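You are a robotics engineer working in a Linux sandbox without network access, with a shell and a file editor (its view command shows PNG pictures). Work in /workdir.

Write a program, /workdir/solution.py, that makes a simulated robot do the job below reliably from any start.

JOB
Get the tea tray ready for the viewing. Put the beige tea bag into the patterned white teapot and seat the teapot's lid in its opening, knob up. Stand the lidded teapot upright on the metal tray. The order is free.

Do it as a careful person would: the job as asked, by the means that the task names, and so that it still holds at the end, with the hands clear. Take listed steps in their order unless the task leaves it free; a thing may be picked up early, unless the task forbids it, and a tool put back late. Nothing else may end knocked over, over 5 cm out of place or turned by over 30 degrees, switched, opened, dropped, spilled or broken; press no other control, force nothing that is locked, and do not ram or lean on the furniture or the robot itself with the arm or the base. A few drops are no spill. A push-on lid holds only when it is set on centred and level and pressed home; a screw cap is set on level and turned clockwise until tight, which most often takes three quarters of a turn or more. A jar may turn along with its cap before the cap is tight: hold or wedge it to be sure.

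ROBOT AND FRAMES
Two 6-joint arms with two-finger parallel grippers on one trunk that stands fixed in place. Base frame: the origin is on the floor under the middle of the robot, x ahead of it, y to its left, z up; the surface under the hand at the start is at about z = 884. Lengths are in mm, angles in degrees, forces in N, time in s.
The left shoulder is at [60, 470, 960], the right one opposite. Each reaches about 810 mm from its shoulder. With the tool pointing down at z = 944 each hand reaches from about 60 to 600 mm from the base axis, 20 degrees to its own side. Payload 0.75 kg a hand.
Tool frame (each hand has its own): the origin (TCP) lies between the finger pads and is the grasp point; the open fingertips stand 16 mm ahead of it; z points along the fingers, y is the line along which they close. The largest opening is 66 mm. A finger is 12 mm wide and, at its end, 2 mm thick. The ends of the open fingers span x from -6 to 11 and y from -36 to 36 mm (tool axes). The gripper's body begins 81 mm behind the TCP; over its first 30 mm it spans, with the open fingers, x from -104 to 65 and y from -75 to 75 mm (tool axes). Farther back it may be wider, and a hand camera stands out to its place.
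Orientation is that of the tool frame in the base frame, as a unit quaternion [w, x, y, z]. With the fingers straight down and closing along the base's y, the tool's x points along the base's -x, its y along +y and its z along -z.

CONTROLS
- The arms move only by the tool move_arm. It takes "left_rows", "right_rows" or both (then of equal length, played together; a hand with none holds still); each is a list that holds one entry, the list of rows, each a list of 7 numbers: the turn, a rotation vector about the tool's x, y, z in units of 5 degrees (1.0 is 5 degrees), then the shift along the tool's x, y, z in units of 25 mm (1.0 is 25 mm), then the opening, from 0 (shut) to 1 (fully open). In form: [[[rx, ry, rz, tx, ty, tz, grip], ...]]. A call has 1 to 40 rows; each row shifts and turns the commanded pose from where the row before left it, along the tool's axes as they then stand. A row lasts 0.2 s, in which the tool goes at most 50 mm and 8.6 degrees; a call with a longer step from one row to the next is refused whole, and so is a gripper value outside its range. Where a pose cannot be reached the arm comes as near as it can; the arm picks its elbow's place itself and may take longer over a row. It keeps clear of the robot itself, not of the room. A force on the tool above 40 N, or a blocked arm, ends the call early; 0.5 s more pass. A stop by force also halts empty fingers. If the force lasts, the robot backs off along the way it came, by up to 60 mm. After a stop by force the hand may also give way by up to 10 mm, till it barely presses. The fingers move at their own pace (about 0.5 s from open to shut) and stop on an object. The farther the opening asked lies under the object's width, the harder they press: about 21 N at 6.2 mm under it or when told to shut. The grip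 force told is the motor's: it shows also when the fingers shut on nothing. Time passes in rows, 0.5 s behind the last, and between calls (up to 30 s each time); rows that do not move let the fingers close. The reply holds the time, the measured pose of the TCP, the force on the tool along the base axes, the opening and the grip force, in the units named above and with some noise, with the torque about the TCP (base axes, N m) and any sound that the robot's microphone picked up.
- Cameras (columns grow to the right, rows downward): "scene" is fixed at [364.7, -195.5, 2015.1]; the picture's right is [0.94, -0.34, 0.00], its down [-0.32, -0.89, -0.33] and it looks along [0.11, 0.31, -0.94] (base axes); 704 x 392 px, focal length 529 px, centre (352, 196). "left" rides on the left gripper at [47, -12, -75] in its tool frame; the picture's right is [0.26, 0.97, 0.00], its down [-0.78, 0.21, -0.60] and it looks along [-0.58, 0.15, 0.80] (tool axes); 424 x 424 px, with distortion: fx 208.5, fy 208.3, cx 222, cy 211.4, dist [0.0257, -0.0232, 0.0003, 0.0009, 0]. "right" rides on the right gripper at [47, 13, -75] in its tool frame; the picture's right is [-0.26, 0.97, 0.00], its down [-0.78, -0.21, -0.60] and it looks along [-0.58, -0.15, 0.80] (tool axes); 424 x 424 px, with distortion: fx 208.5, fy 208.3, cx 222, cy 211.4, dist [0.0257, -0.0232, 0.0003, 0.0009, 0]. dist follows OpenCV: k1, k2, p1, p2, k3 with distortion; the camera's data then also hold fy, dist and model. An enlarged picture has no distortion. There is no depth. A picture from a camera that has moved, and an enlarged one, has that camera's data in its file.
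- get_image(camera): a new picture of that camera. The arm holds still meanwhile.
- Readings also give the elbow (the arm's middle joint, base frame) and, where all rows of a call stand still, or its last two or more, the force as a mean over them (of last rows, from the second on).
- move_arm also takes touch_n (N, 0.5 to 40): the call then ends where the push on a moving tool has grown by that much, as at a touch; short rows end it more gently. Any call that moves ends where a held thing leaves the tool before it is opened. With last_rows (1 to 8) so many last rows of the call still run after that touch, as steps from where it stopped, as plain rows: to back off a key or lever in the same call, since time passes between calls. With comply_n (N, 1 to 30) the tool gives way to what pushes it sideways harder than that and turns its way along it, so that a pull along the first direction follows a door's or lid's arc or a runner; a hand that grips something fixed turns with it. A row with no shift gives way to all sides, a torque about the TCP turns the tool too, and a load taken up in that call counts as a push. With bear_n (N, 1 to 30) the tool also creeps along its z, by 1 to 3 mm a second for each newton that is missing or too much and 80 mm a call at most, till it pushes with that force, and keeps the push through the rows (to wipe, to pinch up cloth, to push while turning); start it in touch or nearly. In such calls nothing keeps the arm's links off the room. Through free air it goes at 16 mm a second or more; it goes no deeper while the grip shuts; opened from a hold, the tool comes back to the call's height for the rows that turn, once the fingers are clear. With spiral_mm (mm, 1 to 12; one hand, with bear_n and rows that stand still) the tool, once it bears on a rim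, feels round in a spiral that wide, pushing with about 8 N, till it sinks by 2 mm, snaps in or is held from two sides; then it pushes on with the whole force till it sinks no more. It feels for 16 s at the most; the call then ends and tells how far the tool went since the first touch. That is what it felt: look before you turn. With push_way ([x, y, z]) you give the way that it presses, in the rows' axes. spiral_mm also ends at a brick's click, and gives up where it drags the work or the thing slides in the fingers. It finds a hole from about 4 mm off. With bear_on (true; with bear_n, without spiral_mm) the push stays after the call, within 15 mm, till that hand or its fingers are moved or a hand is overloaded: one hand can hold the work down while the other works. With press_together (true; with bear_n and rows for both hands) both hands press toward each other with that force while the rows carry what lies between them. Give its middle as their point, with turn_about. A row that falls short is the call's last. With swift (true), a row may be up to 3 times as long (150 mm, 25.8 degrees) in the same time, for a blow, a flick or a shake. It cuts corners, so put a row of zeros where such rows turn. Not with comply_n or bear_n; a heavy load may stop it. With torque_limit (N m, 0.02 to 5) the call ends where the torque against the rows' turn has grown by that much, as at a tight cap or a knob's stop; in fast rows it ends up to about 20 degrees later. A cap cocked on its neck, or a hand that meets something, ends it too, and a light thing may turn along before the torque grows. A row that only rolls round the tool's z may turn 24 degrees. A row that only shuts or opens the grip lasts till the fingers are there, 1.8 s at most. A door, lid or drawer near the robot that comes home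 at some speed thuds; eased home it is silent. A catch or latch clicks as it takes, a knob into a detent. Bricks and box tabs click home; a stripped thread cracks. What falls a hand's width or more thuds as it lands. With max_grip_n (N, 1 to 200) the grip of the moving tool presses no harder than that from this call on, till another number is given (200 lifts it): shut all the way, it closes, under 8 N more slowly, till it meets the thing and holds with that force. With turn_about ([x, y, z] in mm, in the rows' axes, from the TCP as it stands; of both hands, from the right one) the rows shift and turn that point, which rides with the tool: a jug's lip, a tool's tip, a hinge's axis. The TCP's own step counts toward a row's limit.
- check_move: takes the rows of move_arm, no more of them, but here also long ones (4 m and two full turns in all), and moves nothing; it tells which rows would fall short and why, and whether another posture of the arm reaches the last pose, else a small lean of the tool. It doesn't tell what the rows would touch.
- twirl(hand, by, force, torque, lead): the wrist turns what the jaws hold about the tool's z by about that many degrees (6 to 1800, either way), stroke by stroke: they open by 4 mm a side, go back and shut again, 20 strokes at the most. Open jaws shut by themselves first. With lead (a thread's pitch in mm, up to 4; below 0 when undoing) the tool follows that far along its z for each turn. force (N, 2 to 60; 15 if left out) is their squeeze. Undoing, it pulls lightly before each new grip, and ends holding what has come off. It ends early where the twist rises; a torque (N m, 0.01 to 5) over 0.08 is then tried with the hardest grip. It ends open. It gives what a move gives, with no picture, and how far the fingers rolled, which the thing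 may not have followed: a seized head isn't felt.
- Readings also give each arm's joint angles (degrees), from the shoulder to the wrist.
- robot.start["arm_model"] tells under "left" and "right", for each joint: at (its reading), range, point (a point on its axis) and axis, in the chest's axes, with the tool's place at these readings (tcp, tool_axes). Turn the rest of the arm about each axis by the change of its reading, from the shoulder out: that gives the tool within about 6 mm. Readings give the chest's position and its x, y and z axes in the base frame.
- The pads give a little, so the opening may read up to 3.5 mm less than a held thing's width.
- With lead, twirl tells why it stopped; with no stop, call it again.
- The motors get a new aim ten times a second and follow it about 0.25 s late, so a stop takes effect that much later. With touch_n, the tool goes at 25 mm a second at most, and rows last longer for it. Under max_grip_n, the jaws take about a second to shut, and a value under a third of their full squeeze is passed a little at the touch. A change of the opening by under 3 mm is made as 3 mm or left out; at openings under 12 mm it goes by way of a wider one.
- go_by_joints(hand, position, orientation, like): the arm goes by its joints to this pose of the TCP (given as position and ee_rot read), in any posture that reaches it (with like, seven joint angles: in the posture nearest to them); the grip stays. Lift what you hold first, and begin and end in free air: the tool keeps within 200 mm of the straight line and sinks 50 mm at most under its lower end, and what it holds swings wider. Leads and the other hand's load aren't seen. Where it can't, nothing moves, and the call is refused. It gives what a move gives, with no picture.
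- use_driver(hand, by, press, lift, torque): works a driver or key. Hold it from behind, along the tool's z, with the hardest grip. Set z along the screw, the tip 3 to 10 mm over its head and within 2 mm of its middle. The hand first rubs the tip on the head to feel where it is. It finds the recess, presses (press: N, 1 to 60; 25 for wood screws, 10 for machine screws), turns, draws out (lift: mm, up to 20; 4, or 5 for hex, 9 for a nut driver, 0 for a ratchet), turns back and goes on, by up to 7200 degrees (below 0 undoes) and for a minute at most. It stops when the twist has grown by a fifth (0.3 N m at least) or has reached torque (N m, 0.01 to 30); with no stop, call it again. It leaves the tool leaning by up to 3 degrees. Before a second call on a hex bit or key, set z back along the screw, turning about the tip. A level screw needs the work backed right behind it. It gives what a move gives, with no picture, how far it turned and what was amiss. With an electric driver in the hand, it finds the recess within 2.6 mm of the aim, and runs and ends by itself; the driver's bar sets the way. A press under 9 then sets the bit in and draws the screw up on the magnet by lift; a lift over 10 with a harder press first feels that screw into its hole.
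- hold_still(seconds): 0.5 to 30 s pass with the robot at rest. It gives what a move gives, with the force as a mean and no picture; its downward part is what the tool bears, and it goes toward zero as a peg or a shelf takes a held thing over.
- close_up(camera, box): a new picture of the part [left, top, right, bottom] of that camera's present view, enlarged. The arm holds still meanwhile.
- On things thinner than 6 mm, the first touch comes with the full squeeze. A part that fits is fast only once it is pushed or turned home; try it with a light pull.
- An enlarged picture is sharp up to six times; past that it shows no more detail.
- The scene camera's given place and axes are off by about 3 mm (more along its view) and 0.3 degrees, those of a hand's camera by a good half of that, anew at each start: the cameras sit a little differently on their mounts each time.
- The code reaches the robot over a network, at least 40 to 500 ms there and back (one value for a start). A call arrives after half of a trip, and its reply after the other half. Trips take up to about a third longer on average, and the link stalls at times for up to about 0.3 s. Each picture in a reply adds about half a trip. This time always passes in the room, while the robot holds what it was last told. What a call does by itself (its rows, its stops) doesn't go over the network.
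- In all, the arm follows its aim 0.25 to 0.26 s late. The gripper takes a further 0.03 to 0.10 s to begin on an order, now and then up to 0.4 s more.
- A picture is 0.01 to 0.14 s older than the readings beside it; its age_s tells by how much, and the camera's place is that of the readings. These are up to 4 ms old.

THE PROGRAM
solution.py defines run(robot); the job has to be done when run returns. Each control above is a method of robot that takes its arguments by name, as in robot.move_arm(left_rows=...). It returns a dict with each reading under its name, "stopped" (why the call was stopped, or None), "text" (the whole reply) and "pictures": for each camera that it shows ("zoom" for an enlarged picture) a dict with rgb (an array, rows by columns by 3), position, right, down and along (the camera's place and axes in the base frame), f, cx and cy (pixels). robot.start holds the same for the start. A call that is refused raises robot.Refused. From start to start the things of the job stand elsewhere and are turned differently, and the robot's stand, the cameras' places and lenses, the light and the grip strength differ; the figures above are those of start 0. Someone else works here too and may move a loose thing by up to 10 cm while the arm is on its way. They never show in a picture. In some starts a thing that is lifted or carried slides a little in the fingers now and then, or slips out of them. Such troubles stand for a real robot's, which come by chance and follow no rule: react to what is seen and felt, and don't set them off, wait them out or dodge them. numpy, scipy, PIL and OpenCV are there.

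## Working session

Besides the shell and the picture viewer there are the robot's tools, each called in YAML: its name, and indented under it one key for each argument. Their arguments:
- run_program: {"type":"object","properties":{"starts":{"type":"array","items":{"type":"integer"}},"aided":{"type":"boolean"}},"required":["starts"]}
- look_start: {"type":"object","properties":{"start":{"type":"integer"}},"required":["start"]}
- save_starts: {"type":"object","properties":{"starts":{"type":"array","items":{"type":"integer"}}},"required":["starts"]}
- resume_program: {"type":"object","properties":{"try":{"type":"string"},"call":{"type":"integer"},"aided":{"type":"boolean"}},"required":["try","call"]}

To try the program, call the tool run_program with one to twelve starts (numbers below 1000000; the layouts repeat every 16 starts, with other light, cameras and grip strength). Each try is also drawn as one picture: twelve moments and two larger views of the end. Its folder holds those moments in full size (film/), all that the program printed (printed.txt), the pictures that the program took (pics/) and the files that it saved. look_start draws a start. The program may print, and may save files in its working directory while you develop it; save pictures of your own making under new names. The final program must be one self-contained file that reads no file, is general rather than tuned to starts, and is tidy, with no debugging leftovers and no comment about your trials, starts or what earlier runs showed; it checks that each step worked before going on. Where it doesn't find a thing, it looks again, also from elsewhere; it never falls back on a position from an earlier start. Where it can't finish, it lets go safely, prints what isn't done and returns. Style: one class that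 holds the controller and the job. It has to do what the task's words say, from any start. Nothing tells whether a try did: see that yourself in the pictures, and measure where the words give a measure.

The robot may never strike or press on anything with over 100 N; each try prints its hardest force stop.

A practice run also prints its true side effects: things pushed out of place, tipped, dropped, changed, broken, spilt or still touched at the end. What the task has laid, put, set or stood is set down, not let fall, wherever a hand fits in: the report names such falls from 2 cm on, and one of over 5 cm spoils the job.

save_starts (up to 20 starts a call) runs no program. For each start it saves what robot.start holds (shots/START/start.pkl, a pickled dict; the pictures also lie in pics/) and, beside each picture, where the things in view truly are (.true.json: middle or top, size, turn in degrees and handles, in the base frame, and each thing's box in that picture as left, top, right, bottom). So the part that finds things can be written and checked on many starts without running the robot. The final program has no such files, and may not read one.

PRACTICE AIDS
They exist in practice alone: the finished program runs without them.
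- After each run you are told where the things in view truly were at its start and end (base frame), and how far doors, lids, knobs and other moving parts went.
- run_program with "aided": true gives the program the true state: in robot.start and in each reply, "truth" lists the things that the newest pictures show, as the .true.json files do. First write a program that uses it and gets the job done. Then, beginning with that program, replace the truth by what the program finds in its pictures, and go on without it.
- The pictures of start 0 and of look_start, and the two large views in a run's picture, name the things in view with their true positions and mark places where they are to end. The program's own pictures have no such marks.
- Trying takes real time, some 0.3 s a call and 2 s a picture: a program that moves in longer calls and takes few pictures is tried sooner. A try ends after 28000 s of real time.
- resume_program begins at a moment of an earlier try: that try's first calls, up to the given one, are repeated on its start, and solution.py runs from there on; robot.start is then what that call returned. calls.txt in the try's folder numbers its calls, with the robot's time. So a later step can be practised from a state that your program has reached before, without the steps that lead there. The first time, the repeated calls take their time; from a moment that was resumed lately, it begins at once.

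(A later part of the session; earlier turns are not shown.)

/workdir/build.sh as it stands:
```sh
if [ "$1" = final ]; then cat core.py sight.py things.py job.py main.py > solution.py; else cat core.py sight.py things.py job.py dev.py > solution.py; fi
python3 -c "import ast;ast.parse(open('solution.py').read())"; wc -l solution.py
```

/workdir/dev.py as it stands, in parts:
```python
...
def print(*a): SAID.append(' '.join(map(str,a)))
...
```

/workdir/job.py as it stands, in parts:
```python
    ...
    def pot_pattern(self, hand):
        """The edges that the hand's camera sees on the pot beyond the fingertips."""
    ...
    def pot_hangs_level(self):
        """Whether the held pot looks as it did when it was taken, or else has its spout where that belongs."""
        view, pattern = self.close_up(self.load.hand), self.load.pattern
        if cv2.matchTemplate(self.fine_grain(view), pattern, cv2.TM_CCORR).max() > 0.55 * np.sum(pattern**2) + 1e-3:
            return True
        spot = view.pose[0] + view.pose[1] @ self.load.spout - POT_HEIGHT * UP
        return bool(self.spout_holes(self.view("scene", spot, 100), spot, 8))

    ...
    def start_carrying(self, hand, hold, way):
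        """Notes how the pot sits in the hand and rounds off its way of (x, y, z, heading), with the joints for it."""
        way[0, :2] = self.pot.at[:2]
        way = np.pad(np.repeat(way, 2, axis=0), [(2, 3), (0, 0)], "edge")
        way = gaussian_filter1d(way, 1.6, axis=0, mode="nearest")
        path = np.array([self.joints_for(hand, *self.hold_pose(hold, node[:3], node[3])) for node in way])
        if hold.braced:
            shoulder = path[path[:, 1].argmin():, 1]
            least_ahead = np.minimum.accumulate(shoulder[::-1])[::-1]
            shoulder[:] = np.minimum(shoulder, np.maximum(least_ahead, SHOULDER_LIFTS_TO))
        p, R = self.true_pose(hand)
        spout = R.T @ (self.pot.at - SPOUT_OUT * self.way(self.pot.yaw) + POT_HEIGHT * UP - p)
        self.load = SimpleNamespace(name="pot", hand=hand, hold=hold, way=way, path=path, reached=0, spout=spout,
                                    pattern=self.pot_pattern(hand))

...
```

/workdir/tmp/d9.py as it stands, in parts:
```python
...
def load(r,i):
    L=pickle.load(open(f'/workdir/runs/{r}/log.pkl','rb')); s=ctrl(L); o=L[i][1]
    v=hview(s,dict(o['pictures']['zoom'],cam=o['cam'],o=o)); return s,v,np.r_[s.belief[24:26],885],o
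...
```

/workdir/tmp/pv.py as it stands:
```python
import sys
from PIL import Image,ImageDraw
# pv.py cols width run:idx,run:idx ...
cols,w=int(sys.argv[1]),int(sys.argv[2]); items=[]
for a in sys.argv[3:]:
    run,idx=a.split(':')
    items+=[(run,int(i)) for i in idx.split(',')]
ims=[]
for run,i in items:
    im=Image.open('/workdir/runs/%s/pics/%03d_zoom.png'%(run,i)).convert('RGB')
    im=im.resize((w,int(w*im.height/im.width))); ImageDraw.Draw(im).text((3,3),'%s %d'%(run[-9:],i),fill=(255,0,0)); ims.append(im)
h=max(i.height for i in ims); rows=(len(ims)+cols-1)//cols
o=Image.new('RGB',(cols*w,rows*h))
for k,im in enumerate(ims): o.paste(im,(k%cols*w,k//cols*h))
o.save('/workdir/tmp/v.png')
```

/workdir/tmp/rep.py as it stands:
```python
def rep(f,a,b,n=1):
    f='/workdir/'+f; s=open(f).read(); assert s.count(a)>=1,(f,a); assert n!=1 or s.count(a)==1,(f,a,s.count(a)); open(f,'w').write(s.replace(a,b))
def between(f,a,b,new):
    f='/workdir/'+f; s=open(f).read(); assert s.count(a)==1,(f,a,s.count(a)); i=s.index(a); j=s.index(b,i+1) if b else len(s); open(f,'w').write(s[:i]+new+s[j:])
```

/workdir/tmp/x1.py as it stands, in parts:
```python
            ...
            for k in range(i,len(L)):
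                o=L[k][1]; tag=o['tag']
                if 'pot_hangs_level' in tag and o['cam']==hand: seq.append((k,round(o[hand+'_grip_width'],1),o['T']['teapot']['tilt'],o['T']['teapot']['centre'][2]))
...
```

```bash
cd /workdir/tmp && sed -i "s/o=L\[k\]\[1\]; tag=o\['tag'\]/o={**(o if k>i else {}),**L[k][1]}; tag=o['tag']/" x1.py && timeout 570 python3 x1.py
```

```text
031_start124 142 r 40 w5.9 f27 w0 5.9 wmax 6.7 t0 0 tmax 2
030_start112 138 l 40 w6.0 f32 w0 6.0 wmax 6.2 t0 0 tmax 2
039_start173 186 l 40 w6.1 f33 w0 6.1 wmax 6.1 t0 1 tmax 1
027_start107 152 l 40 w6.2 f28 w0 6.2 wmax 6.2 t0 0 tmax 2
027_start109 164 l 40 w6.3 f33 w0 6.3 wmax 6.3 t0 0 tmax 1
034_start139 159 l 40 w6.3 f33 w0 6.3 wmax 6.6 t0 1 tmax 5
034_start143 135 l 40 w6.3 f33 w0 6.3 wmax 6.4 t0 1 tmax 1
039_start171 164 l 40 w6.3 f23 w0 6.3 wmax 6.3 t0 1 tmax 3
027_start102 193 r 40 w6.4 f25 w0 6.4 wmax 6.4 t0 0 tmax 1
030_start113 215 r 40 w6.4 f25 w0 6.4 wmax 6.4 t0 1 tmax 2
039_start172 138 r 40 w6.4 f26 w0 6.7 wmax 6.7 t0 2 tmax 2
039_start179 144 r 40 w6.4 f26 w0 6.4 wmax 6.4 t0 1 tmax 2
031_start125 163 l 40 w6.5 f33 w0 6.5 wmax 6.5 t0 1 tmax 1
034_start141 269 l 40 w6.5 f33 w0 6.5 wmax 6.5 t0 1 tmax 1
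027_start104 139 l 40 w6.6 f23 w0 6.6 wmax 6.6 t0 1 tmax 1
027_start106 140 r 40 w6.6 f32 w0 6.6 wmax 6.6 t0 0 tmax 1
027_start111 160 l 40 w6.6 f31 w0 6.6 wmax 6.6 t0 1 tmax 4
030_start120 136 l 40 w6.6 f32 w0 6.6 wmax 6.6 t0 1 tmax 2
031_start127 135 l 40 w6.6 f23 w0 6.6 wmax 6.6 t0 1 tmax 2
034_start142 129 l 40 w6.6 f33 w0 6.6 wmax 6.6 t0 1 tmax 1
039_start175 142 l 40 w6.6 f30 w0 6.6 wmax 6.6 t0 1 tmax 2
039_start177 141 r 40 w6.6 f33 w0 6.6 wmax 6.6 t0 0 tmax 2
030_start115 195 r 40 w6.7 f27 w0 9.0 wmax 9.0 t0 24 tmax 24
034_start136 150 l 40 w6.7 f32 w0 6.7 wmax 6.7 t0 1 tmax 5
034_start137 136 l 40 w6.7 f33 w0 6.7 wmax 6.7 t0 0 tmax 2
034_start138 132 r 40 w6.7 f32 w0 6.7 wmax 6.7 t0 1 tmax 1
039_start178 133 l 56 w6.7 f33 w0 9.8 wmax 9.9 t0 19 tmax 20
039_start178 175 l 56 w6.7 f34 w0 6.7 wmax 7.0 t0 1 tmax 6
027_start100 154 l 56 w6.8 f33 w0 6.8 wmax 6.8 t0 3 tmax 3
027_start103 212 l 40 w6.8 f33 w0 6.8 wmax 6.8 t0 0 tmax 1
027_start110 141 l 40 w6.8 f33 w0 6.7 wmax 6.7 t0 2 tmax 2
030_start116 137 l 56 w6.8 f33 w0 6.8 wmax 6.8 t0 0 tmax 2
030_start122 141 r 40 w6.8 f33 w0 6.8 wmax 6.8 t0 1 tmax 1
034_start140 147 r 40 w6.8 f33 w0 6.8 wmax 6.8 t0 1 tmax 1
034_start144 141 l 40 w6.8 f33 w0 6.8 wmax 6.8 t0 1 tmax 1
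039_start181 134 l 40 w6.8 f33 w0 6.8 wmax 6.8 t0 2 tmax 2
026_start7 147 l 56 w6.9 f33 w0 6.9 wmax 6.9 t0 2 tmax 3
026_start2 154 l 56 w7.0 f32 w0 6.6 wmax 6.6 t0 0 tmax 6
026_start9 139 l 56 w7.0 f26 w0 7.0 wmax 7.0 t0 1 tmax 3
027_start105 138 l 40 w7.0 f31 w0 7.0 wmax 7.0 t0 0 tmax 2
027_start108 164 r 56 w7.0 f33 w0 7.0 wmax 7.0 t0 4 tmax 12
030_start114 151 l 56 w7.0 f25 w0 7.0 wmax 7.0 t0 1 tmax 3
030_start119 135 l 56 w7.0 f32 w0 6.8 wmax 7.0 t0 0 tmax 1
030_start123 149 l 40 w7.0 f34 w0 6.8 wmax 7.0 t0 1 tmax 5
031_start114 159 l 56 w7.0 f25 w0 7.0 wmax 7.0 t0 1 tmax 5
031_start126 147 l 40 w7.0 f33 w0 7.0 wmax 7.0 t0 1 tmax 1
034_start114 214 l 56 w7.0 f25 w0 7.0 wmax 7.1 t0 4 tmax 6
034_start146 135 l 56 w7.0 f33 w0 7.0 wmax 7.0 t0 2 tmax 5
039_start174 172 l 40 w7.0 f20 w0 7.0 wmax 7.0 t0 1 tmax 1
039_start176 135 l 40 w7.0 f34 w0 7.0 wmax 7.0 t0 1 tmax 1
039_start180 164 l 56 w7.0 f33 w0 9.9 wmax 9.9 t0 45 tmax 45
039_start180 220 l 56 w7.0 f33 w0 7.0 wmax 7.3 t0 1 tmax 6
030_start117 150 l 40 w7.1 f21 w0 7.1 wmax 7.1 t0 1 tmax 1
026_start3 145 r 40 w7.2 f28 w0 7.0 wmax 7.0 t0 1 tmax 1
030_start115 248 r 40 w7.2 f27 w0 7.2 wmax 7.2 t0 1 tmax 1
039_start170 136 r 40 w7.2 f33 w0 7.2 wmax 7.2 t0 1 tmax 5
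026_start6 210 r 40 w7.4 f22 w0 7.1 wmax 7.1 t0 2 tmax 2
026_start4 139 l 40 w7.5 f28 w0 7.5 wmax 7.5 t0 1 tmax 2
030_start118 194 r 40 w7.7 f21 w0 7.5 wmax 7.5 t0 1 tmax 5
```

View /workdir/runs/040_start1002/film.png

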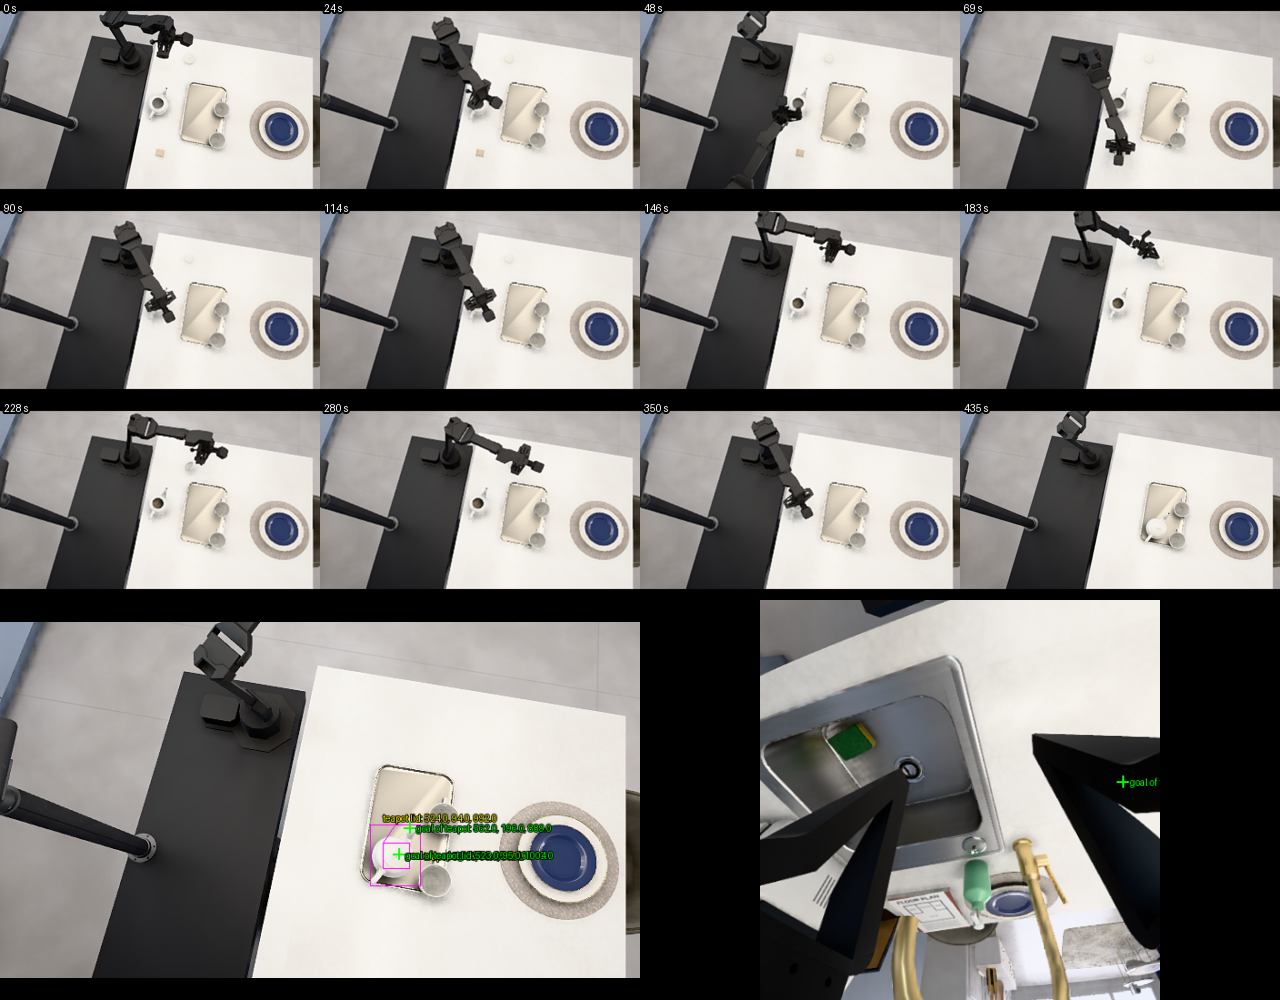

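```bash
cd /workdir && cat > tmp/ls.py <<'EOF'
import json,glob,os,sys
for run in sys.argv[1:]:
    rows=[]
    for f in sorted(glob.glob('/workdir/runs/'+run+'/pics/*_zoom.json')):
        j=json.load(open(f))
        rows.append((int(os.path.basename(f)[:3]),'S' if j['position'][2]>1600 else 'h',round(j['f'])))
    print(run,' '.join('%d%s%d'%r if r[1]=='S' else '%dh'%r[0] for r in rows))
EOF
python3 tmp/ls.py 040_start1002 040_start1001
```

```text
040_start1002 2S462 4S984 5S462 6S1213 9h 12h 17h 22S984 23S1213 27h 32h 37h 41S982 42S1207 43S462 44S2755 48h 50h 71h 76h 78h 79h 86h 96S2235 100h 104S982 105S1213 106S462 107S2779 108S2779 112h 114h 131S982 132S1213 133S2779 168S982 169S1213 170S462 171S2779 172S2743 176h 178h 197S982 198S1213 199S2779 200S462 201S2743 217S982 218S1213 219S2779 220S462 221S2779 255S982 256S1213 257S462 258S2755 261h 263h 276h 278h 286h 293h 297h 301S982 302S1213 305h 306S2463 309S2463 318h 322h 324h 326h 328h 330h 332h 334h 336h 337S746 363S982 364S1199
040_start1001 3S534 4S959 5S534 6S1137 9h 12h 18h 22S958 23S1135 27h 32h 37h 41S958 42S1135 43S534 44S3183 48h 50h 74h 79h 81h 82h 89h 98S2087 99S958 101S1135 102S534 103S3210 107h 109h 126S958 127S1131 128S3183 131h 134h 147h 150h 162h 169h 174h 177S958 179S1137 182h 184S2273 187S2273 194h 197h 199h 201h 203h 205h 208h 210h 212h 214h 216h 218h 221h 223h 225h 227h 228S726 250S958 251S1209
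```

```bash
cd /workdir && python3 tmp/pv.py 4 350 040_start1002:108,133,171,172,199,201,219,221,258,302,364,96 040_start1001:103,128,98,251
```

```text
(no output)
```

View /workdir/tmp/v.png

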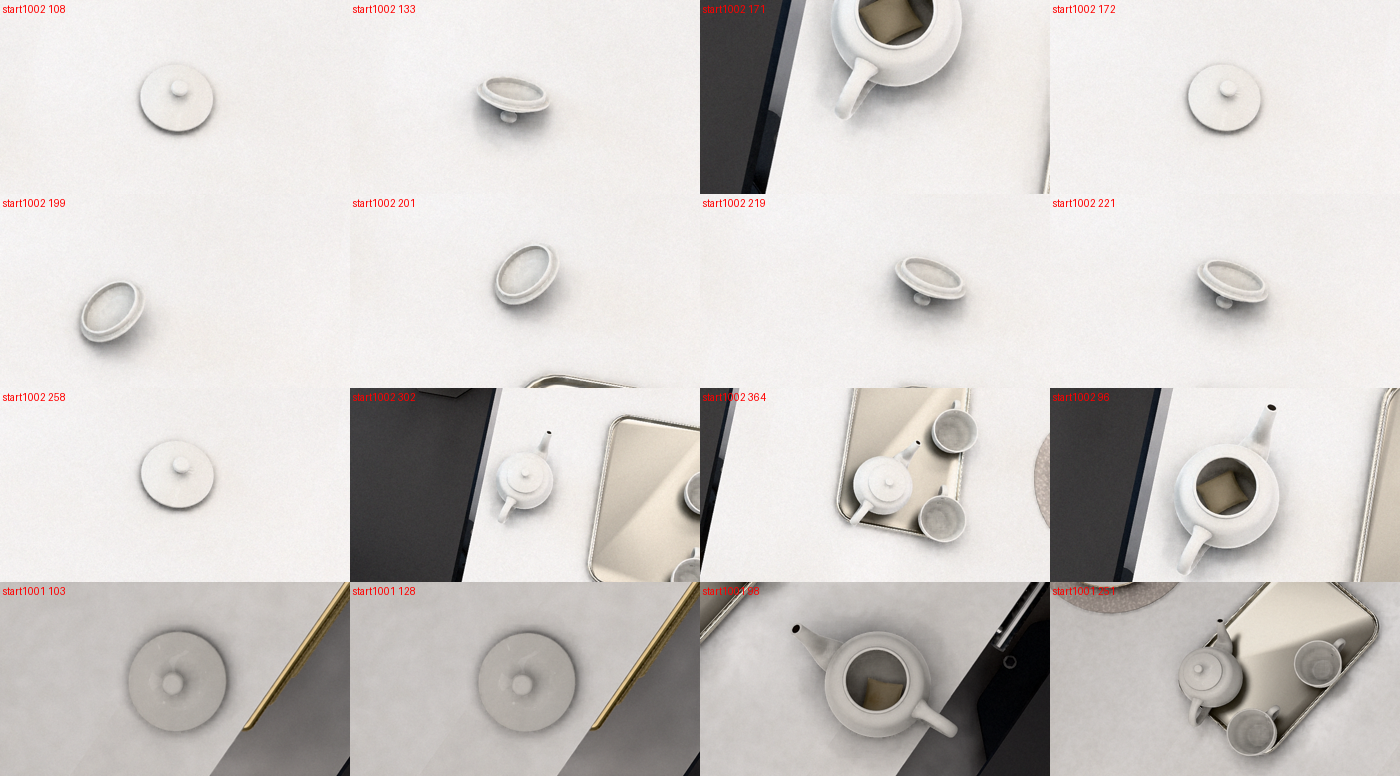

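```bash
cd /workdir/tmp && cat > e_w.py <<'EOF'
from rep import *
rep('job.py','''        """Whether the held pot looks as it did when it was taken, or else has its spout where that belongs."""
        view, pattern''','''        """Whether the handle still lies deep in the jaws, and the pot looks as before or has its spout in place."""
        if self.reading[self.load.hand + "_grip_width"] > self.load.width + 1.5:
            return False
        view, pattern''')
rep('job.py','''                                    pattern=self.pot_pattern(hand))''','''                                    width=self.reading[hand + "_grip_width"], pattern=self.pot_pattern(hand))''')
EOF
python3 e_w.py; cd ..; cat > tmp/bagpics.py <<'EOF'
# the first scene close-up of about 100 mm reach after the bag's release, and the last picture
import json,glob,os,sys,subprocess
args=[]
for run in sys.argv[1:]:
    rows=[]
    for f in sorted(glob.glob('/workdir/runs/'+run+'/pics/*_zoom.json')):
        j=json.load(open(f)); rows.append((int(os.path.basename(f)[:3]),j['position'][2]>1600,j['f']))
    pot=[r[2] for r in rows if r[1]][3]
    c=[r[0] for k,r in enumerate(rows) if r[1] and not rows[k-1][1] and 1.65<r[2]/pot<2.05 and r[0]>60]
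    args.append('%s:%d,%d'%(run,c[0] if c else rows[-1][0],rows[-1][0]))
subprocess.run(['python3','/workdir/tmp/pv.py','4','350']+args)
EOF
python3 tmp/bagpics.py 040_start1000 040_start1003 040_start1006 040_start1009 040_start1010 040_start1005
```

```text
(no output)
```

View /workdir/tmp/v.png

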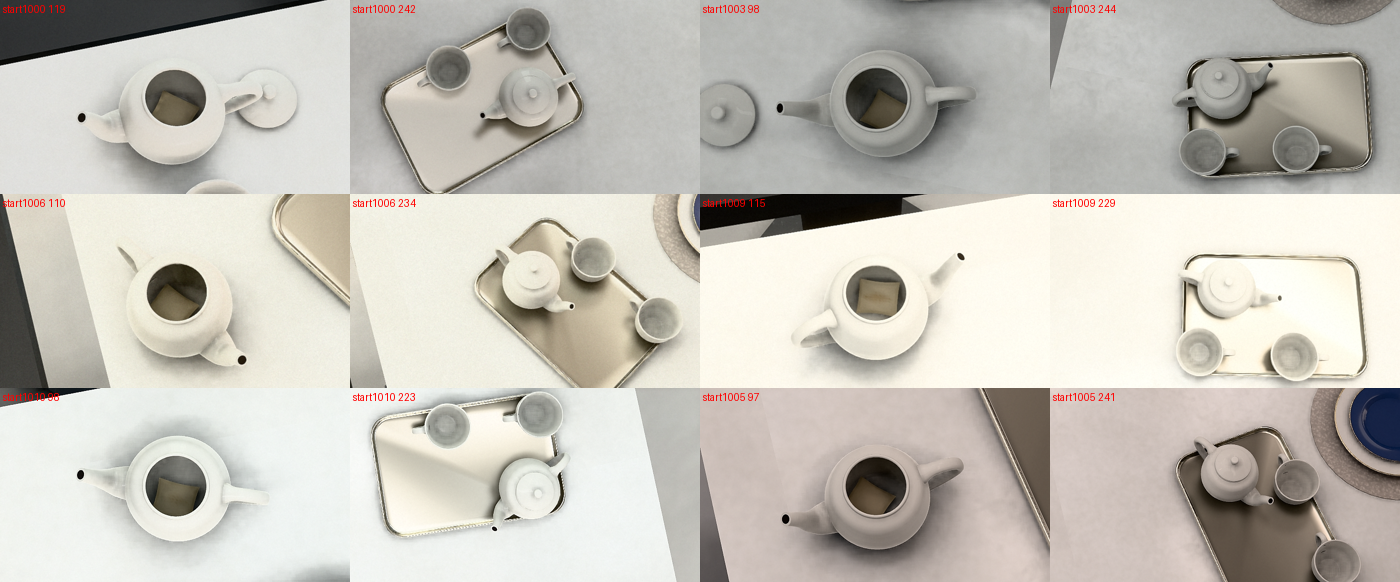

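```bash
cd /workdir && sh build.sh
```

```text
1575 solution.py
```

run_program:
  starts: [1004,178,182,183,184,185,186,187,188,189,190,191]
  aided: true

```text
start 1004: the program ran to its end; ended at 232 s after 190 calls; force stops 0; side effects: none; picture: runs/041_start1004/film.png
truly, at the start (base frame, mm): tea bag middle [400.0, -70.0, 890.0]; teapot middle [346.0, 139.0, 932.0], turned -146.0 degrees; teapot lid middle [341.0, 441.0, 901.0], turned -13.0 degrees; tea tray top [648.0, 58.0, 889.0], turned -109.0 degrees; teacup middle [614.0, 210.0, 920.0], turned -108.0 degrees
truly, at the end (base frame, mm): tea bag middle [627.0, -53.0, 901.0]; teapot middle [642.0, -48.0, 936.0], turned -148.0 degrees; teapot lid middle [637.0, -49.0, 992.0], turned -59.0 degrees; tea tray top [648.0, 58.0, 889.0], turned -109.0 degrees
truly, parts that move: top island drawer slides from 0 (shut) to 424 (open) mm: 0 at the start, 0 to 0 on the way, 0 at the end; dishwasher door turns from 0 (shut) to 88 (open) degrees: -0 at the start, -0 to -0 on the way, -0 at the end; middle island drawer slides from 0 (shut) to 424 (open) mm: 0 at the start, 0 to 0 on the way, 0 at the end; tap lever turns from 0 (shut) to 50 (open) degrees: 0 at the start, 0 to 0 on the way, 0 at the end
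Done: th 0 troubles

start 178: the program ran to its end; ended at 270 s after 190 calls; force stops 0; side effects: none; picture: runs/041_start178/film.png
truly, at the start (base frame, mm): tea bag middle [450.0, -170.0, 890.0]; teapot middle [434.0, 64.0, 932.0], turned 72.0 degrees; teapot lid middle [419.0, 431.0, 901.0], turned -39.0 degrees; tea tray top [689.0, 216.0, 889.0], turned -92.0 degrees; teacup middle [603.0, 177.0, 920.0], turned -92.0 degrees; teacup middle [613.0, 352.0, 920.0], turned -92.0 degrees
truly, at the end (base frame, mm): tea bag middle [743.0, 328.0, 901.0]; teapot middle [748.0, 317.0, 936.0], turned 125.0 degrees; teapot lid middle [747.0, 319.0, 992.0], turned -32.0 degrees; tea tray top [689.0, 216.0, 889.0], turned -92.0 degrees
truly, parts that move: top island drawer slides from 0 (shut) to 424 (open) mm: 0 at the start, 0 to 0 on the way, 0 at the end; dishwasher door turns from 0 (shut) to 88 (open) degrees: -0 at the start, -0 to -0 on the way, -0 at the end
Done: th 0 troubles

start 182: the program ran to its end; ended at 379 s after 231 calls; force stops 0; side effects: none; picture: runs/041_start182/film.png
truly, at the start (base frame, mm): tea bag middle [400.0, -120.0, 890.0]; teapot middle [334.0, 170.0, 932.0], turned -106.0 degrees; teapot lid middle [383.0, 465.0, 901.0], turned 120.0 degrees; tea tray top [673.0, 122.0, 889.0], turned 98.0 degrees
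truly, at the end (base frame, mm): teapot middle [637.0, 7.0, 936.0], turned -138.0 degrees; teapot lid middle [637.0, 4.0, 992.0], turned 42.0 degrees; tea tray top [673.0, 122.0, 889.0], turned 98.0 degrees
truly, parts that move: top island drawer slides from 0 (shut) to 424 (open) mm: 0 at the start, 0 to 0 on the way, 0 at the end; dishwasher door turns from 0 (shut) to 88 (open) degrees: -0 at the start, -0 to -0 on the way, -0 at the end; tap lever turns from 0 (shut) to 50 (open) degrees: 0 at the start, 0 to 0 on the way, 0 at the end
Done: th 1 troubles

start 183: the program ran to its end; ended at 262 s after 187 calls; force stops 0; side effects: none; picture: runs/041_start183/film.png
truly, at the start (base frame, mm): tea bag middle [400.0, -220.0, 890.0]; teapot middle [318.0, -43.0, 932.0], turned 77.0 degrees; teapot lid middle [356.0, 352.0, 901.0], turned -24.0 degrees; tea tray top [664.0, -76.0, 889.0], turned -71.0 degrees; teacup middle [544.0, 23.0, 920.0], turned -71.0 degrees; teacup middle [598.0, -144.0, 920.0], turned -72.0 degrees
truly, at the end (base frame, mm): tea bag middle [675.0, 18.0, 900.0]; teapot middle [678.0, 17.0, 936.0], turned 126.0 degrees; teapot lid middle [676.0, 21.0, 992.0], turned -15.0 degrees; tea tray top [664.0, -76.0, 889.0], turned -71.0 degrees
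truly, parts that move: top island drawer slides from 0 (shut) to 424 (open) mm: 0 at the start, 0 to 0 on the way, 0 at the end; dishwasher door turns from 0 (shut) to 88 (open) degrees: -0 at the start, -0 to -0 on the way, -0 at the end
Done: th 0 troubles

start 184: the program ran to its end; ended at 814 s after 553 calls; force stops 0; side effects: none; picture: runs/041_start184/film.png
truly, at the start (base frame, mm): tea bag middle [350.0, -20.0, 890.0]; teapot middle [328.0, 147.0, 932.0], turned 90.0 degrees; teapot lid middle [309.0, 354.0, 901.0], turned -166.0 degrees; tea tray top [562.0, 139.0, 889.0], turned -74.0 degrees; teacup middle [449.0, 246.0, 920.0], turned -74.0 degrees; top island drawer middle [436.0, 450.0, 743.0], slid to 0.0 (shut 0.0, open 424.0); teacup middle [492.0, 76.0, 920.0], turned -74.0 degrees
truly, at the end (base frame, mm): tea bag middle [334.0, 166.0, 896.0]; teapot middle [337.0, 151.0, 932.0], turned 69.0 degrees; teapot lid middle [309.0, 354.0, 901.0], turned -166.0 degrees; tea tray top [562.0, 139.0, 889.0], turned -74.0 degrees
truly, parts that move: top island drawer slides from 0 (shut) to 424 (open) mm: 0 at the start, 0 to 0 on the way, 0 at the end; tap lever turns from 0 (shut) to 50 (open) degrees: 0 at the start, 0 to 0 on the way, 0 at the end; dishwasher program dial turns from 0 (shut) to 240 (open) degrees: 0 at the start, 0 to 0 on the way, 0 at the end; dishwasher door turns from 0 (shut) to 88 (open) degrees: -0 at the start, -0 to -0 on the way, -0 at the end
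Not done 15 troubles

start 185: the program ran to its end; ended at 263 s after 193 calls; force stops 0; side effects: none; picture: runs/041_start185/film.png
truly, at the start (base frame, mm): tea bag middle [400.0, -70.0, 890.0]; teapot middle [328.0, 227.0, 932.0], turned -178.0 degrees; teapot lid middle [311.0, 465.0, 901.0], turned -163.0 degrees; tea tray top [626.0, 199.0, 889.0], turned -96.0 degrees; teacup middle [561.0, 340.0, 920.0], turned -96.0 degrees; teacup middle [537.0, 167.0, 920.0], turned -97.0 degrees
truly, at the end (base frame, mm): teapot middle [612.0, 81.0, 936.0], turned -170.0 degrees; teapot lid middle [607.0, 81.0, 992.0], turned 161.0 degrees; tea tray top [626.0, 199.0, 889.0], turned -96.0 degrees
truly, parts that move: top island drawer slides from 0 (shut) to 424 (open) mm: 0 at the start, 0 to 0 on the way, 0 at the end
Done: th 0 troubles

start 186: the program ran to its end; ended at 251 s after 174 calls; force stops 0; side effects: none; picture: runs/041_start186/film.png
truly, at the start (base frame, mm): tea bag middle [350.0, -70.0, 890.0]; teapot middle [292.0, 191.0, 932.0], turned -109.0 degrees; teapot lid middle [425.0, 526.0, 901.0], turned 168.0 degrees; tea tray top [562.0, 196.0, 889.0], turned 90.0 degrees; tea tray middle [562.0, 196.0, 893.0], turned 90.0 degrees; teacup middle [647.0, 238.0, 920.0], turned 90.0 degrees
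truly, at the end (base frame, mm): teapot middle [516.0, 100.0, 936.0], turned -128.0 degrees; teapot lid middle [513.0, 96.0, 992.0], turned 92.0 degrees; tea tray top [562.0, 196.0, 889.0], turned 90.0 degrees
Done: th 0 troubles

start 187: the program ran to its end; ended at 302 s after 217 calls; force stops 0; side effects: none; picture: runs/041_start187/film.png
truly, at the start (base frame, mm): tea bag middle [350.0, -20.0, 890.0]; teapot middle [335.0, 306.0, 932.0], turned -73.0 degrees; teapot lid middle [311.0, 542.0, 901.0], turned -29.0 degrees; tea tray top [627.0, 267.0, 889.0], turned -75.0 degrees; teacup middle [516.0, 376.0, 920.0], turned -75.0 degrees; teacup middle [556.0, 205.0, 920.0], turned -75.0 degrees; tea tray middle [627.0, 267.0, 893.0], turned -75.0 degrees
truly, at the end (base frame, mm): tea bag middle [651.0, 352.0, 901.0]; teapot middle [648.0, 352.0, 936.0], turned 111.0 degrees; teapot lid middle [646.0, 355.0, 992.0], turned 98.0 degrees; tea tray top [627.0, 267.0, 889.0], turned -75.0 degrees
truly, parts that move: dishwasher door turns from 0 (shut) to 88 (open) degrees: -0 at the start, -0 to -0 on the way, -0 at the end
Done: th 0 troubles

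start 188: the program ran to its end; ended at 332 s after 215 calls; force stops 0; side effects: none; picture: runs/041_start188/film.png
truly, at the start (base frame, mm): tea bag middle [400.0, -70.0, 890.0]; teapot middle [346.0, 139.0, 932.0], turned -146.0 degrees; teapot lid middle [341.0, 441.0, 901.0], turned -13.0 degrees; tea tray top [648.0, 58.0, 889.0], turned -109.0 degrees; teacup middle [555.0, 45.0, 920.0], turned -109.0 degrees; teacup middle [614.0, 210.0, 920.0], turned -108.0 degrees
truly, at the end (base frame, mm): tea bag middle [629.0, -43.0, 901.0]; teapot middle [622.0, -53.0, 936.0], turned -165.0 degrees; teapot lid middle [620.0, -53.0, 992.0], turned -62.0 degrees; tea tray top [648.0, 58.0, 889.0], turned -109.0 degrees
truly, parts that move: top island drawer slides from 0 (shut) to 424 (open) mm: 0 at the start, 0 to 0 on the way, 0 at the end; middle island drawer slides from 0 (shut) to 424 (open) mm: 0 at the start, 0 to 0 on the way, 0 at the end; tap lever turns from 0 (shut) to 50 (open) degrees: 0 at the start, 0 to 0 on the way, 0 at the end
Done: th 2 troubles

start 189: the program ran to its end; ended at 304 s after 214 calls; force stops 0; side effects: none; picture: runs/041_start189/film.png
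truly, at the start (base frame, mm): tea bag middle [400.0, -20.0, 890.0]; teapot middle [430.0, 121.0, 932.0], turned 6.0 degrees; teapot lid middle [421.0, 416.0, 901.0], turned -78.0 degrees; tea tray top [713.0, 108.0, 889.0], turned 97.0 degrees
truly, at the end (base frame, mm): tea bag middle [669.0, 187.0, 900.0]; teapot middle [677.0, 193.0, 936.0], turned 116.0 degrees; teapot lid middle [676.0, 194.0, 992.0], turned -2.0 degrees; tea tray top [713.0, 108.0, 889.0], turned 97.0 degrees
truly, parts that move: top island drawer slides from 0 (shut) to 424 (open) mm: 0 at the start, 0 to 0 on the way, 0 at the end; dishwasher door turns from 0 (shut) to 88 (open) degrees: -0 at the start, -0 to -0 on the way, -0 at the end; middle island drawer slides from 0 (shut) to 424 (open) mm: 0 at the start, 0 to 0 on the way, 0 at the end
Done: th 0 troubles

start 190: the program ran to its end; ended at 280 s after 203 calls; force stops 0; side effects: none; picture: runs/041_start190/film.png
truly, at the start (base frame, mm): tea bag middle [400.0, -20.0, 890.0]; teapot middle [351.0, 148.0, 932.0], turned 117.0 degrees; teapot lid middle [342.0, 452.0, 901.0], turned 125.0 degrees; tea tray top [653.0, 140.0, 889.0], turned 119.0 degrees
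truly, at the end (base frame, mm): teapot middle [585.0, 196.0, 936.0], turned 119.0 degrees; teapot lid middle [585.0, 200.0, 992.0], turned 86.0 degrees
truly, parts that move: top island drawer slides from 0 (shut) to 424 (open) mm: 0 at the start, 0 to 0 on the way, 0 at the end; dishwasher door turns from 0 (shut) to 88 (open) degrees: -0 at the start, -0 to -0 on the way, -0 at the end; middle island drawer slides from 0 (shut) to 424 (open) mm: 0 at the start, 0 to 0 on the way, 0 at the end
Done: th 0 troubles

start 191: the program ran to its end; ended at 321 s after 197 calls; force stops 0; side effects: none; picture: runs/041_start191/film.png
truly, at the start (base frame, mm): tea bag middle [350.0, -20.0, 890.0]; teapot middle [284.0, 145.0, 932.0], turned 127.0 degrees; teapot lid middle [328.0, 357.0, 901.0], turned -105.0 degrees; tea tray top [567.0, 111.0, 889.0], turned -87.0 degrees; teacup middle [481.0, 240.0, 920.0], turned -87.0 degrees; teacup middle [484.0, 66.0, 920.0], turned -88.0 degrees
truly, at the end (base frame, mm): tea bag middle [600.0, 205.0, 901.0]; teapot middle [602.0, 198.0, 936.0], turned 99.0 degrees; teapot lid middle [602.0, 200.0, 992.0], turned -170.0 degrees; tea tray top [567.0, 111.0, 889.0], turned -87.0 degrees
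truly, parts that move: top island drawer slides from 0 (shut) to 424 (open) mm: 0 at the start, 0 to 0 on the way, 0 at the end
Done: th 1 troubles
```

```bash
cd /workdir && head -70 runs/041_start184/notes.txt | cut -c1-230; grep said runs/041_start184/notes.txt | sort | uniq -c; for s in 182 188 191; do echo "== $s"; grep "!!\|STOP\|heard\|said\|hangs" runs/041_start$s/notes.txt | cut -c1-200; done
```

```text
#5 survey pot [334.9 148.7 885 ] 90 lidded 0 (0.98/1.00 t0) tray [569 137] 106 cols 5 inset -152 T bag [350 -20 890] pot [328 147 932] 90.0 t0 lid [309 354 901] t0
#7 see_pot l True 0.99/1.00 t4 d[ 0.2 -0.2  0.5]
#10 see_pot l True 0.99/1.00 t1 d[-0.1  0.5 -0.5]
#14 see_pot l True 0.99/1.00 t1 d[-0.4 -0.7 -0.2]
#18 survey pot [334.9 148.8 885 ] 90 lidded 0 (0.98/1.00 t0) tray [570 137] 106 cols 4 inset -153 T bag [350 -20 890] pot [328 147 932] 90.0 t0 lid [309 354 901] t0
#18 calibrate left [-0.2 -1.7  0.4]
#21 see_pot r True 0.98/0.84 t7 d[-0.7  0.3  0.3]
#24 see_pot r True 0.99/0.97 t2 d[ 0.3 -0.3 -0.2]
#28 see_pot r True 0.99/0.94 t2 d[0.1 0.3 0.3]
#32 survey pot [335  148.8 885 ] 90 lidded 0 (0.98/1.00 t0) tray [570 137] 106 cols 5 inset -153 T bag [350 -20 890] pot [328 147 932] 90.0 t0 lid [309 354 901] t0
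#32 calibrate right [-3  -3.2  3.6]
#34 find seek_bag [356.5 -21.5 885 ] False
#37 !! the tea bag is not where it was seen
#44 survey pot [334.9 148.8 885 ] 89 lidded 0 (0.98/1.00 t0) tray [570 137] 106 cols 4 inset -153 T bag [350 -20 890] pot [328 147 932] 90.0 t0 lid [309 354 901] t0
#92 find seek_bag None 
#92 !! the tea bag is not to be seen
#95 survey pot [334.9 148.8 885 ] 89 lidded 0 (0.98/1.00 t0) tray [570 137] 106 cols 4 inset -153 T bag [350 -20 890] pot [328 147 932] 90.0 t0 lid [309 354 901] t0
#96 find seek_bag [356 -22 885] False
#99 !! the tea bag is not where it was seen
#106 survey pot [334.9 148.8 885 ] 89 lidded 0 (0.98/1.00 t0) tray [570 137] 106 cols 4 inset -153 T bag [350 -20 890] pot [328 147 932] 90.0 t0 lid [309 354 901] t0
#151 find seek_bag None 
#151 !! the tea bag is not to be seen
#154 survey pot [334.9 148.8 885 ] 89 lidded 0 (0.98/1.00 t0) tray [570 137] 106 cols 5 inset -153 T bag [350 -20 890] pot [328 147 932] 90.0 t0 lid [309 354 901] t0
#155 find seek_bag [356.5 -21.5 885 ] False
#158 !! the tea bag is not where it was seen
#165 survey pot [334.9 148.8 885 ] 89 lidded 0 (0.98/1.00 t0) tray [570 137] 106 cols 4 inset -153 T bag [350 -20 890] pot [328 147 932] 90.0 t0 lid [309 354 901] t0
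#210 find seek_bag None 
#210 !! the tea bag is not to be seen
#213 survey pot [334.9 148.8 885 ] 89 lidded 0 (0.98/1.00 t0) tray [570 137] 106 cols 5 inset -153 T bag [350 -20 890] pot [328 147 932] 90.0 t0 lid [309 354 901] t0
#214 find seek_bag [356 -22 885] False
#217 !! the tea bag is not where it was seen
#224 survey pot [334.9 148.8 885 ] 89 lidded 0 (0.98/1.00 t0) tray [570 137] 106 cols 4 inset -153 T bag [350 -20 890] pot [328 147 932] 90.0 t0 lid [309 354 901] t0
#226 see_pot l True 0.99/1.00 t4 d[ 0.2 -0.2  0.5]
#229 see_pot l True 0.99/1.00 t1 d[-0.3  0.5 -0.5]
#233 see_pot l True 0.99/1.00 t1 d[-0.3 -0.9 -0.2]
#237 survey pot [334.9 148.8 885 ] 90 lidded 0 (0.98/1.00 t0) tray [570 137] 106 cols 4 inset -153 T bag [350 -20 890] pot [328 147 932] 90.0 t0 lid [309 354 901] t0
#237 calibrate left [-0.2 -1.7  0.4]
#240 see_pot r True 0.99/0.94 t6 d[0.1 0.5 0.7]
#243 see_pot r True 0.99/1.00 t0 d[-0.4 -0.4 -0.2]
#247 see_pot r True 0.98/0.88 t1 d[-0.1  0.4  0 ]
#251 survey pot [335  148.8 885 ] 90 lidded 0 (0.98/1.00 t0) tray [570 137] 106 cols 4 inset -153 T bag [350 -20 890] pot [328 147 932] 90.0 t0 lid [309 354 901] t0
#251 calibrate right [-3  -3.2  3.6]
#291 find seek_bag None 
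#291 !! the tea bag is not to be seen
#294 survey pot [334.9 148.8 885 ] 89 lidded 0 (0.98/1.00 t0) tray [570 137] 106 cols 4 inset -153 T bag [350 -20 890] pot [328 147 932] 90.0 t0 lid [309 354 901] t0
#295 find seek_bag [356.5 -21.5 885 ] False
#298 !! the tea bag is not where it was seen
#305 survey pot [334.9 148.8 885 ] 89 lidded 0 (0.98/1.00 t0) tray [570 137] 106 cols 4 inset -153 T bag [350 -20 890] pot [328 147 932] 90.0 t0 lid [309 354 901] t0
#308 find seek_bag [189.5 317  885 ] False
#311 !! the tea bag is not where it was seen
#318 survey pot [334.9 148.8 885 ] 89 lidded 0 (0.98/1.00 t0) tray [570 137] 106 cols 4 inset -153 T bag [350 -20 890] pot [328 147 932] 90.0 t0 lid [309 354 901] t0
#360 find seek_bag None 
#360 !! the tea bag is not to be seen
#363 survey pot [334.9 148.8 885 ] 89 lidded 0 (0.98/1.00 t0) tray [570 137] 106 cols 4 inset -153 T bag [350 -20 890] pot [328 147 932] 90.0 t0 lid [309 354 901] t0
#367 find seek_bag [356.5 -21.5 885 ] False
#370 !! the tea bag is not where it was seen
#377 survey pot [334.9 148.8 885 ] 89 lidded 0 (0.98/1.00 t0) tray [570 137] 106 cols 5 inset -153 T bag [350 -20 890] pot [328 147 932] 90.0 t0 lid [309 354 901] t0
#419 find seek_bag None 
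#419 !! the tea bag is not to be seen
#422 survey pot [334.9 148.8 885 ] 89 lidded 0 (0.98/1.00 t0) tray [570 137] 106 cols 4 inset -153 T bag [350 -20 890] pot [328 147 932] 90.0 t0 lid [309 354 901] t0
#423 find seek_bag [356 -22 885] False
#426 !! the tea bag is not where it was seen
#433 survey pot [334.9 148.8 885 ] 89 lidded 0 (0.98/1.00 t0) tray [570 137] 106 cols 4 inset -153 T bag [350 -20 890] pot [328 147 932] 90.0 t0 lid [309 354 901] t0
#435 see_pot l True 0.99/1.00 t4 d[ 0.2 -0.2  0.5]
#438 see_pot l True 0.99/1.00 t1 d[-0.2  0.6 -0.6]
#442 see_pot l True 0.99/1.00 t1 d[-0.2 -0.9 -0.2]
#446 survey pot [334.9 148.8 885 ] 90 lidded 0 (0.98/1.00 t0) tray [570 137] 106 cols 4 inset -153 T bag [350 -20 890] pot [328 147 932] 90.0 t0 lid [309 354 901] t0
#446 calibrate left [-0.2 -1.7  0.4]
#449 see_pot r True 0.98/0.96 t6 d[0.1 0.5 0.7]
#452 see_pot r True 0.99/1.00 t0 d[-0.4 -0.5 -0.4]
      1 #0 said Not done: seat the lid on the teapot; stand the teapot on the tray
      7 #0 said Trouble: the tea bag is not to be seen
      8 #0 said Trouble: the tea bag is not where it was seen
== 182
#58 !! the teapot is out of reach
#0 said Trouble: the teapot is out of reach
== 188
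#24 !! the teapot was moved
#188 pot_hangs_level False node 60/67 t22 w7.4 f33 q2 79 lean 56
#188 !! the teapot slides in the fingers
#0 said Trouble: the teapot was moved
#0 said Trouble: the teapot slides in the fingers
== 191
#32 !! the teapot was moved
#0 said Trouble: the teapot was moved
```

View /workdir/runs/041_start184/film.png

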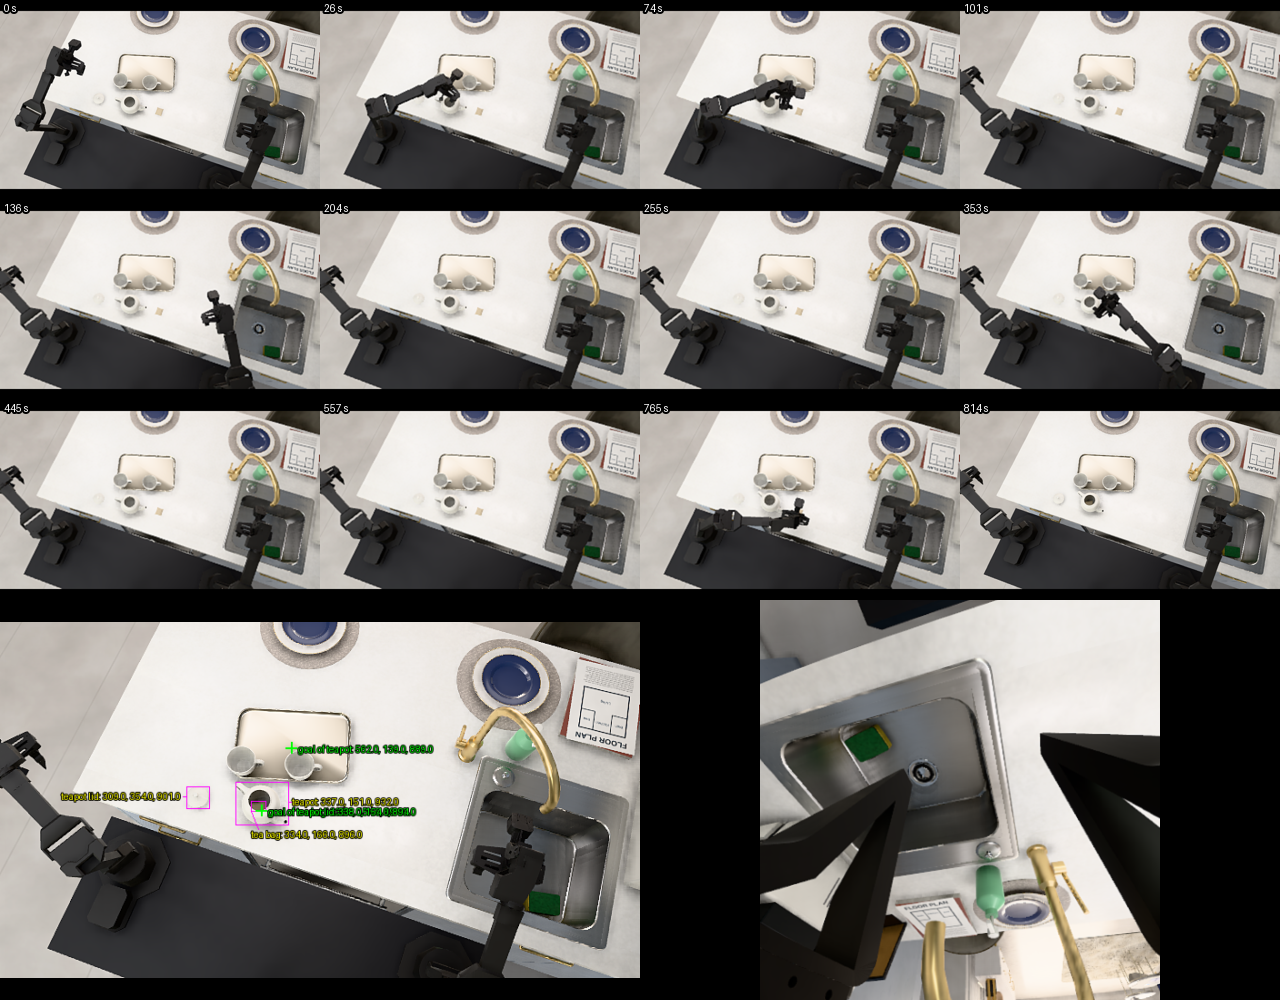

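```bash
cd /workdir/tmp && tail -22 ../runs/041_start184/notes.txt | head -12 | cut -c1-200; grep -v "said" ../runs/041_start184/notes.txt | tail -14 | cut -c1-200; cat v.py; cat r6.py; python3 v.py 041_start184 37,99,158,34 420
```

```text
#528    STOP row 4 (left hand): the held thing left the tool; the commanded p q2 [63, 89]
#530 pick_up_bag left w28.7 f0 q2 62 lean 27
#534 see_pot l True 0.99/1.00 t2 d[10.8  2.7 -0.2]
#536 see_pot l True 0.99/1.00 t2 d[-1   1  -0.7]
#551 see_pot l True 0.99/1.00 t1 d[ 0.4 -0.1  0.5]
#551 bag_shows_inside True T bag [334 166 896] pot [337 151 932] 69.0 t0 lid [309 354 901] t0
#0 said Trouble: the tea bag is not where it was seen
#0 said Trouble: the tea bag is not to be seen
#0 said Trouble: the tea bag is not where it was seen
#0 said Trouble: the tea bag is not to be seen
#0 said Trouble: the tea bag is not where it was seen
#0 said Trouble: the tea bag is not to be seen
#456 see_pot r True 0.99/0.85 t3 d[-0.1  0.3  1.2]
#460 survey pot [335  148.8 885 ] 90 lidded 0 (0.98/1.00 t0) tray [570 137] 106 cols 4 inset -153 T bag [350 -20 890] pot [328 147 932] 90.0 t0 lid [309 354 901] t0
#460 calibrate right [-3  -3.2  3.6]
#501 find seek_bag None 
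#501 !! the tea bag is not to be seen
#504 survey pot [334.9 148.8 885 ] 89 lidded 0 (0.98/1.00 t0) tray [570 137] 106 cols 5 inset -153 T bag [350 -20 890] pot [328 147 932] 90.0 t0 lid [309 354 901] t0
#505 find seek_bag [356.5 -21.5 885 ] False
#526 touch True sunk 9.9 n 12 over 3.4 fz 16 q2 63
#528    STOP row 4 (left hand): the held thing left the tool; the commanded p q2 [63, 89]
#530 pick_up_bag left w28.7 f0 q2 62 lean 27
#534 see_pot l True 0.99/1.00 t2 d[10.8  2.7 -0.2]
#536 see_pot l True 0.99/1.00 t2 d[-1   1  -0.7]
#551 see_pot l True 0.99/1.00 t1 d[ 0.4 -0.1  0.5]
#551 bag_shows_inside True T bag [334 166 896] pot [337 151 932] 69.0 t0 lid [309 354 901] t0
import sys
from off import *
# usage: v.py run idx,idx,... [size] [gamma]
run=sys.argv[1]; L=pickle.load(open(f'/workdir/runs/{run}/log.pkl','rb'))
S=int(sys.argv[3]) if len(sys.argv)>3 else 330; g=float(sys.argv[4]) if len(sys.argv)>4 else 1
ims=[]
for i in sys.argv[2].split(','):
    if ':' in i:
        r,i=i.split(':'); L=pickle.load(open(f'/workdir/runs/{r}/log.pkl','rb'))
    i=int(i)
    while L[i][0]!='pic': i-=1
    im=list(L[i][1]['pictures'].values())[0]['rgb']
    h,w=im.shape[:2]
    if w>h: im=im[:,(w-h)//2:(w+h)//2]
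    im=cv2.resize((255*(im/255.)**g).astype(np.uint8),(S,S),interpolation=cv2.INTER_AREA)
    cv2.putText(im,'%d %s'%(i,L[i][1]['tag'][-22:]),(3,14),0,.45,(255,0,0),1); ims.append(im)
grid(ims,min(4,len(ims)),'/workdir/tmp/v.png')
from off import *
def one(r):
    L=pickle.load(open(f'/workdir/runs/{r}/log.pkl','rb')); s=ctrl(L); out=[]
    for i,(k,o) in enumerate(L):
        if k!='pic' or any(n not in o['T'] for n in ('tea bag','teapot','tea tray')): continue
        p=dict(list(o['pictures'].values())[0],o=o,cam=o['cam']); T=o['T']; tr=truth(T)
        if o['tag']=='find':
            if p['f']<(2500 if o['cam']=='scene' else 300): continue
            v=hview(s,p); px=np.array(v.grey.shape[::-1])/2; ray=v.axes@np.r_[(px-v.centre)/v.f,1]; near=v.eye+ray*(885-v.eye[2])/ray[2]; c=[near]
        elif o['tag']=='pick_up_bag':
            v=hview(s,p); near=tr.bag
            s.pot=NS(at=tr.pot); s.tray=NS(at=tr.tray,yaw=tr.tray_yaw,cups=tr.cups); c=[at for _,at in s.seek_bag(v,near,15)[:2]]
            if np.linalg.norm(v.pose[0][:2]-near[:2])>70: continue
        else: continue
        f=next(filter(None,[s.measure_bag(v,at) for at in c]),None)
        true=np.linalg.norm((near-tr.bag)[:2])<(14 if o['tag']=='find' else 1) and T['tea bag']['centre'][2]<896
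        if true or (f and np.linalg.norm((f.at-tr.bag)[:2])>30): out.append((r[:3]+r[9:],i,o['cam'][0],bool(true),bool(f),near.round()[:2].tolist(),f and round(float(np.linalg.norm((f.at-tr.bag)[:2])))))
    return out
if __name__=='__main__':
    from multiprocessing import Pool
    R=sum(Pool(2).map(one,runs('018','020','022','026','027','030','031','033','034')),[])
    print('true',sum(x[3] for x in R),'missed',[x[:3] for x in R if x[3] and not x[4]][:14],sum(x[3] and not x[4] for x in R)); print('false',[x for x in R if not x[3]][:8],sum(not x[3] for x in R))
    print(np.percentile([x[6] for x in R if x[3] and x[4]],[50,90,99,100]))
```

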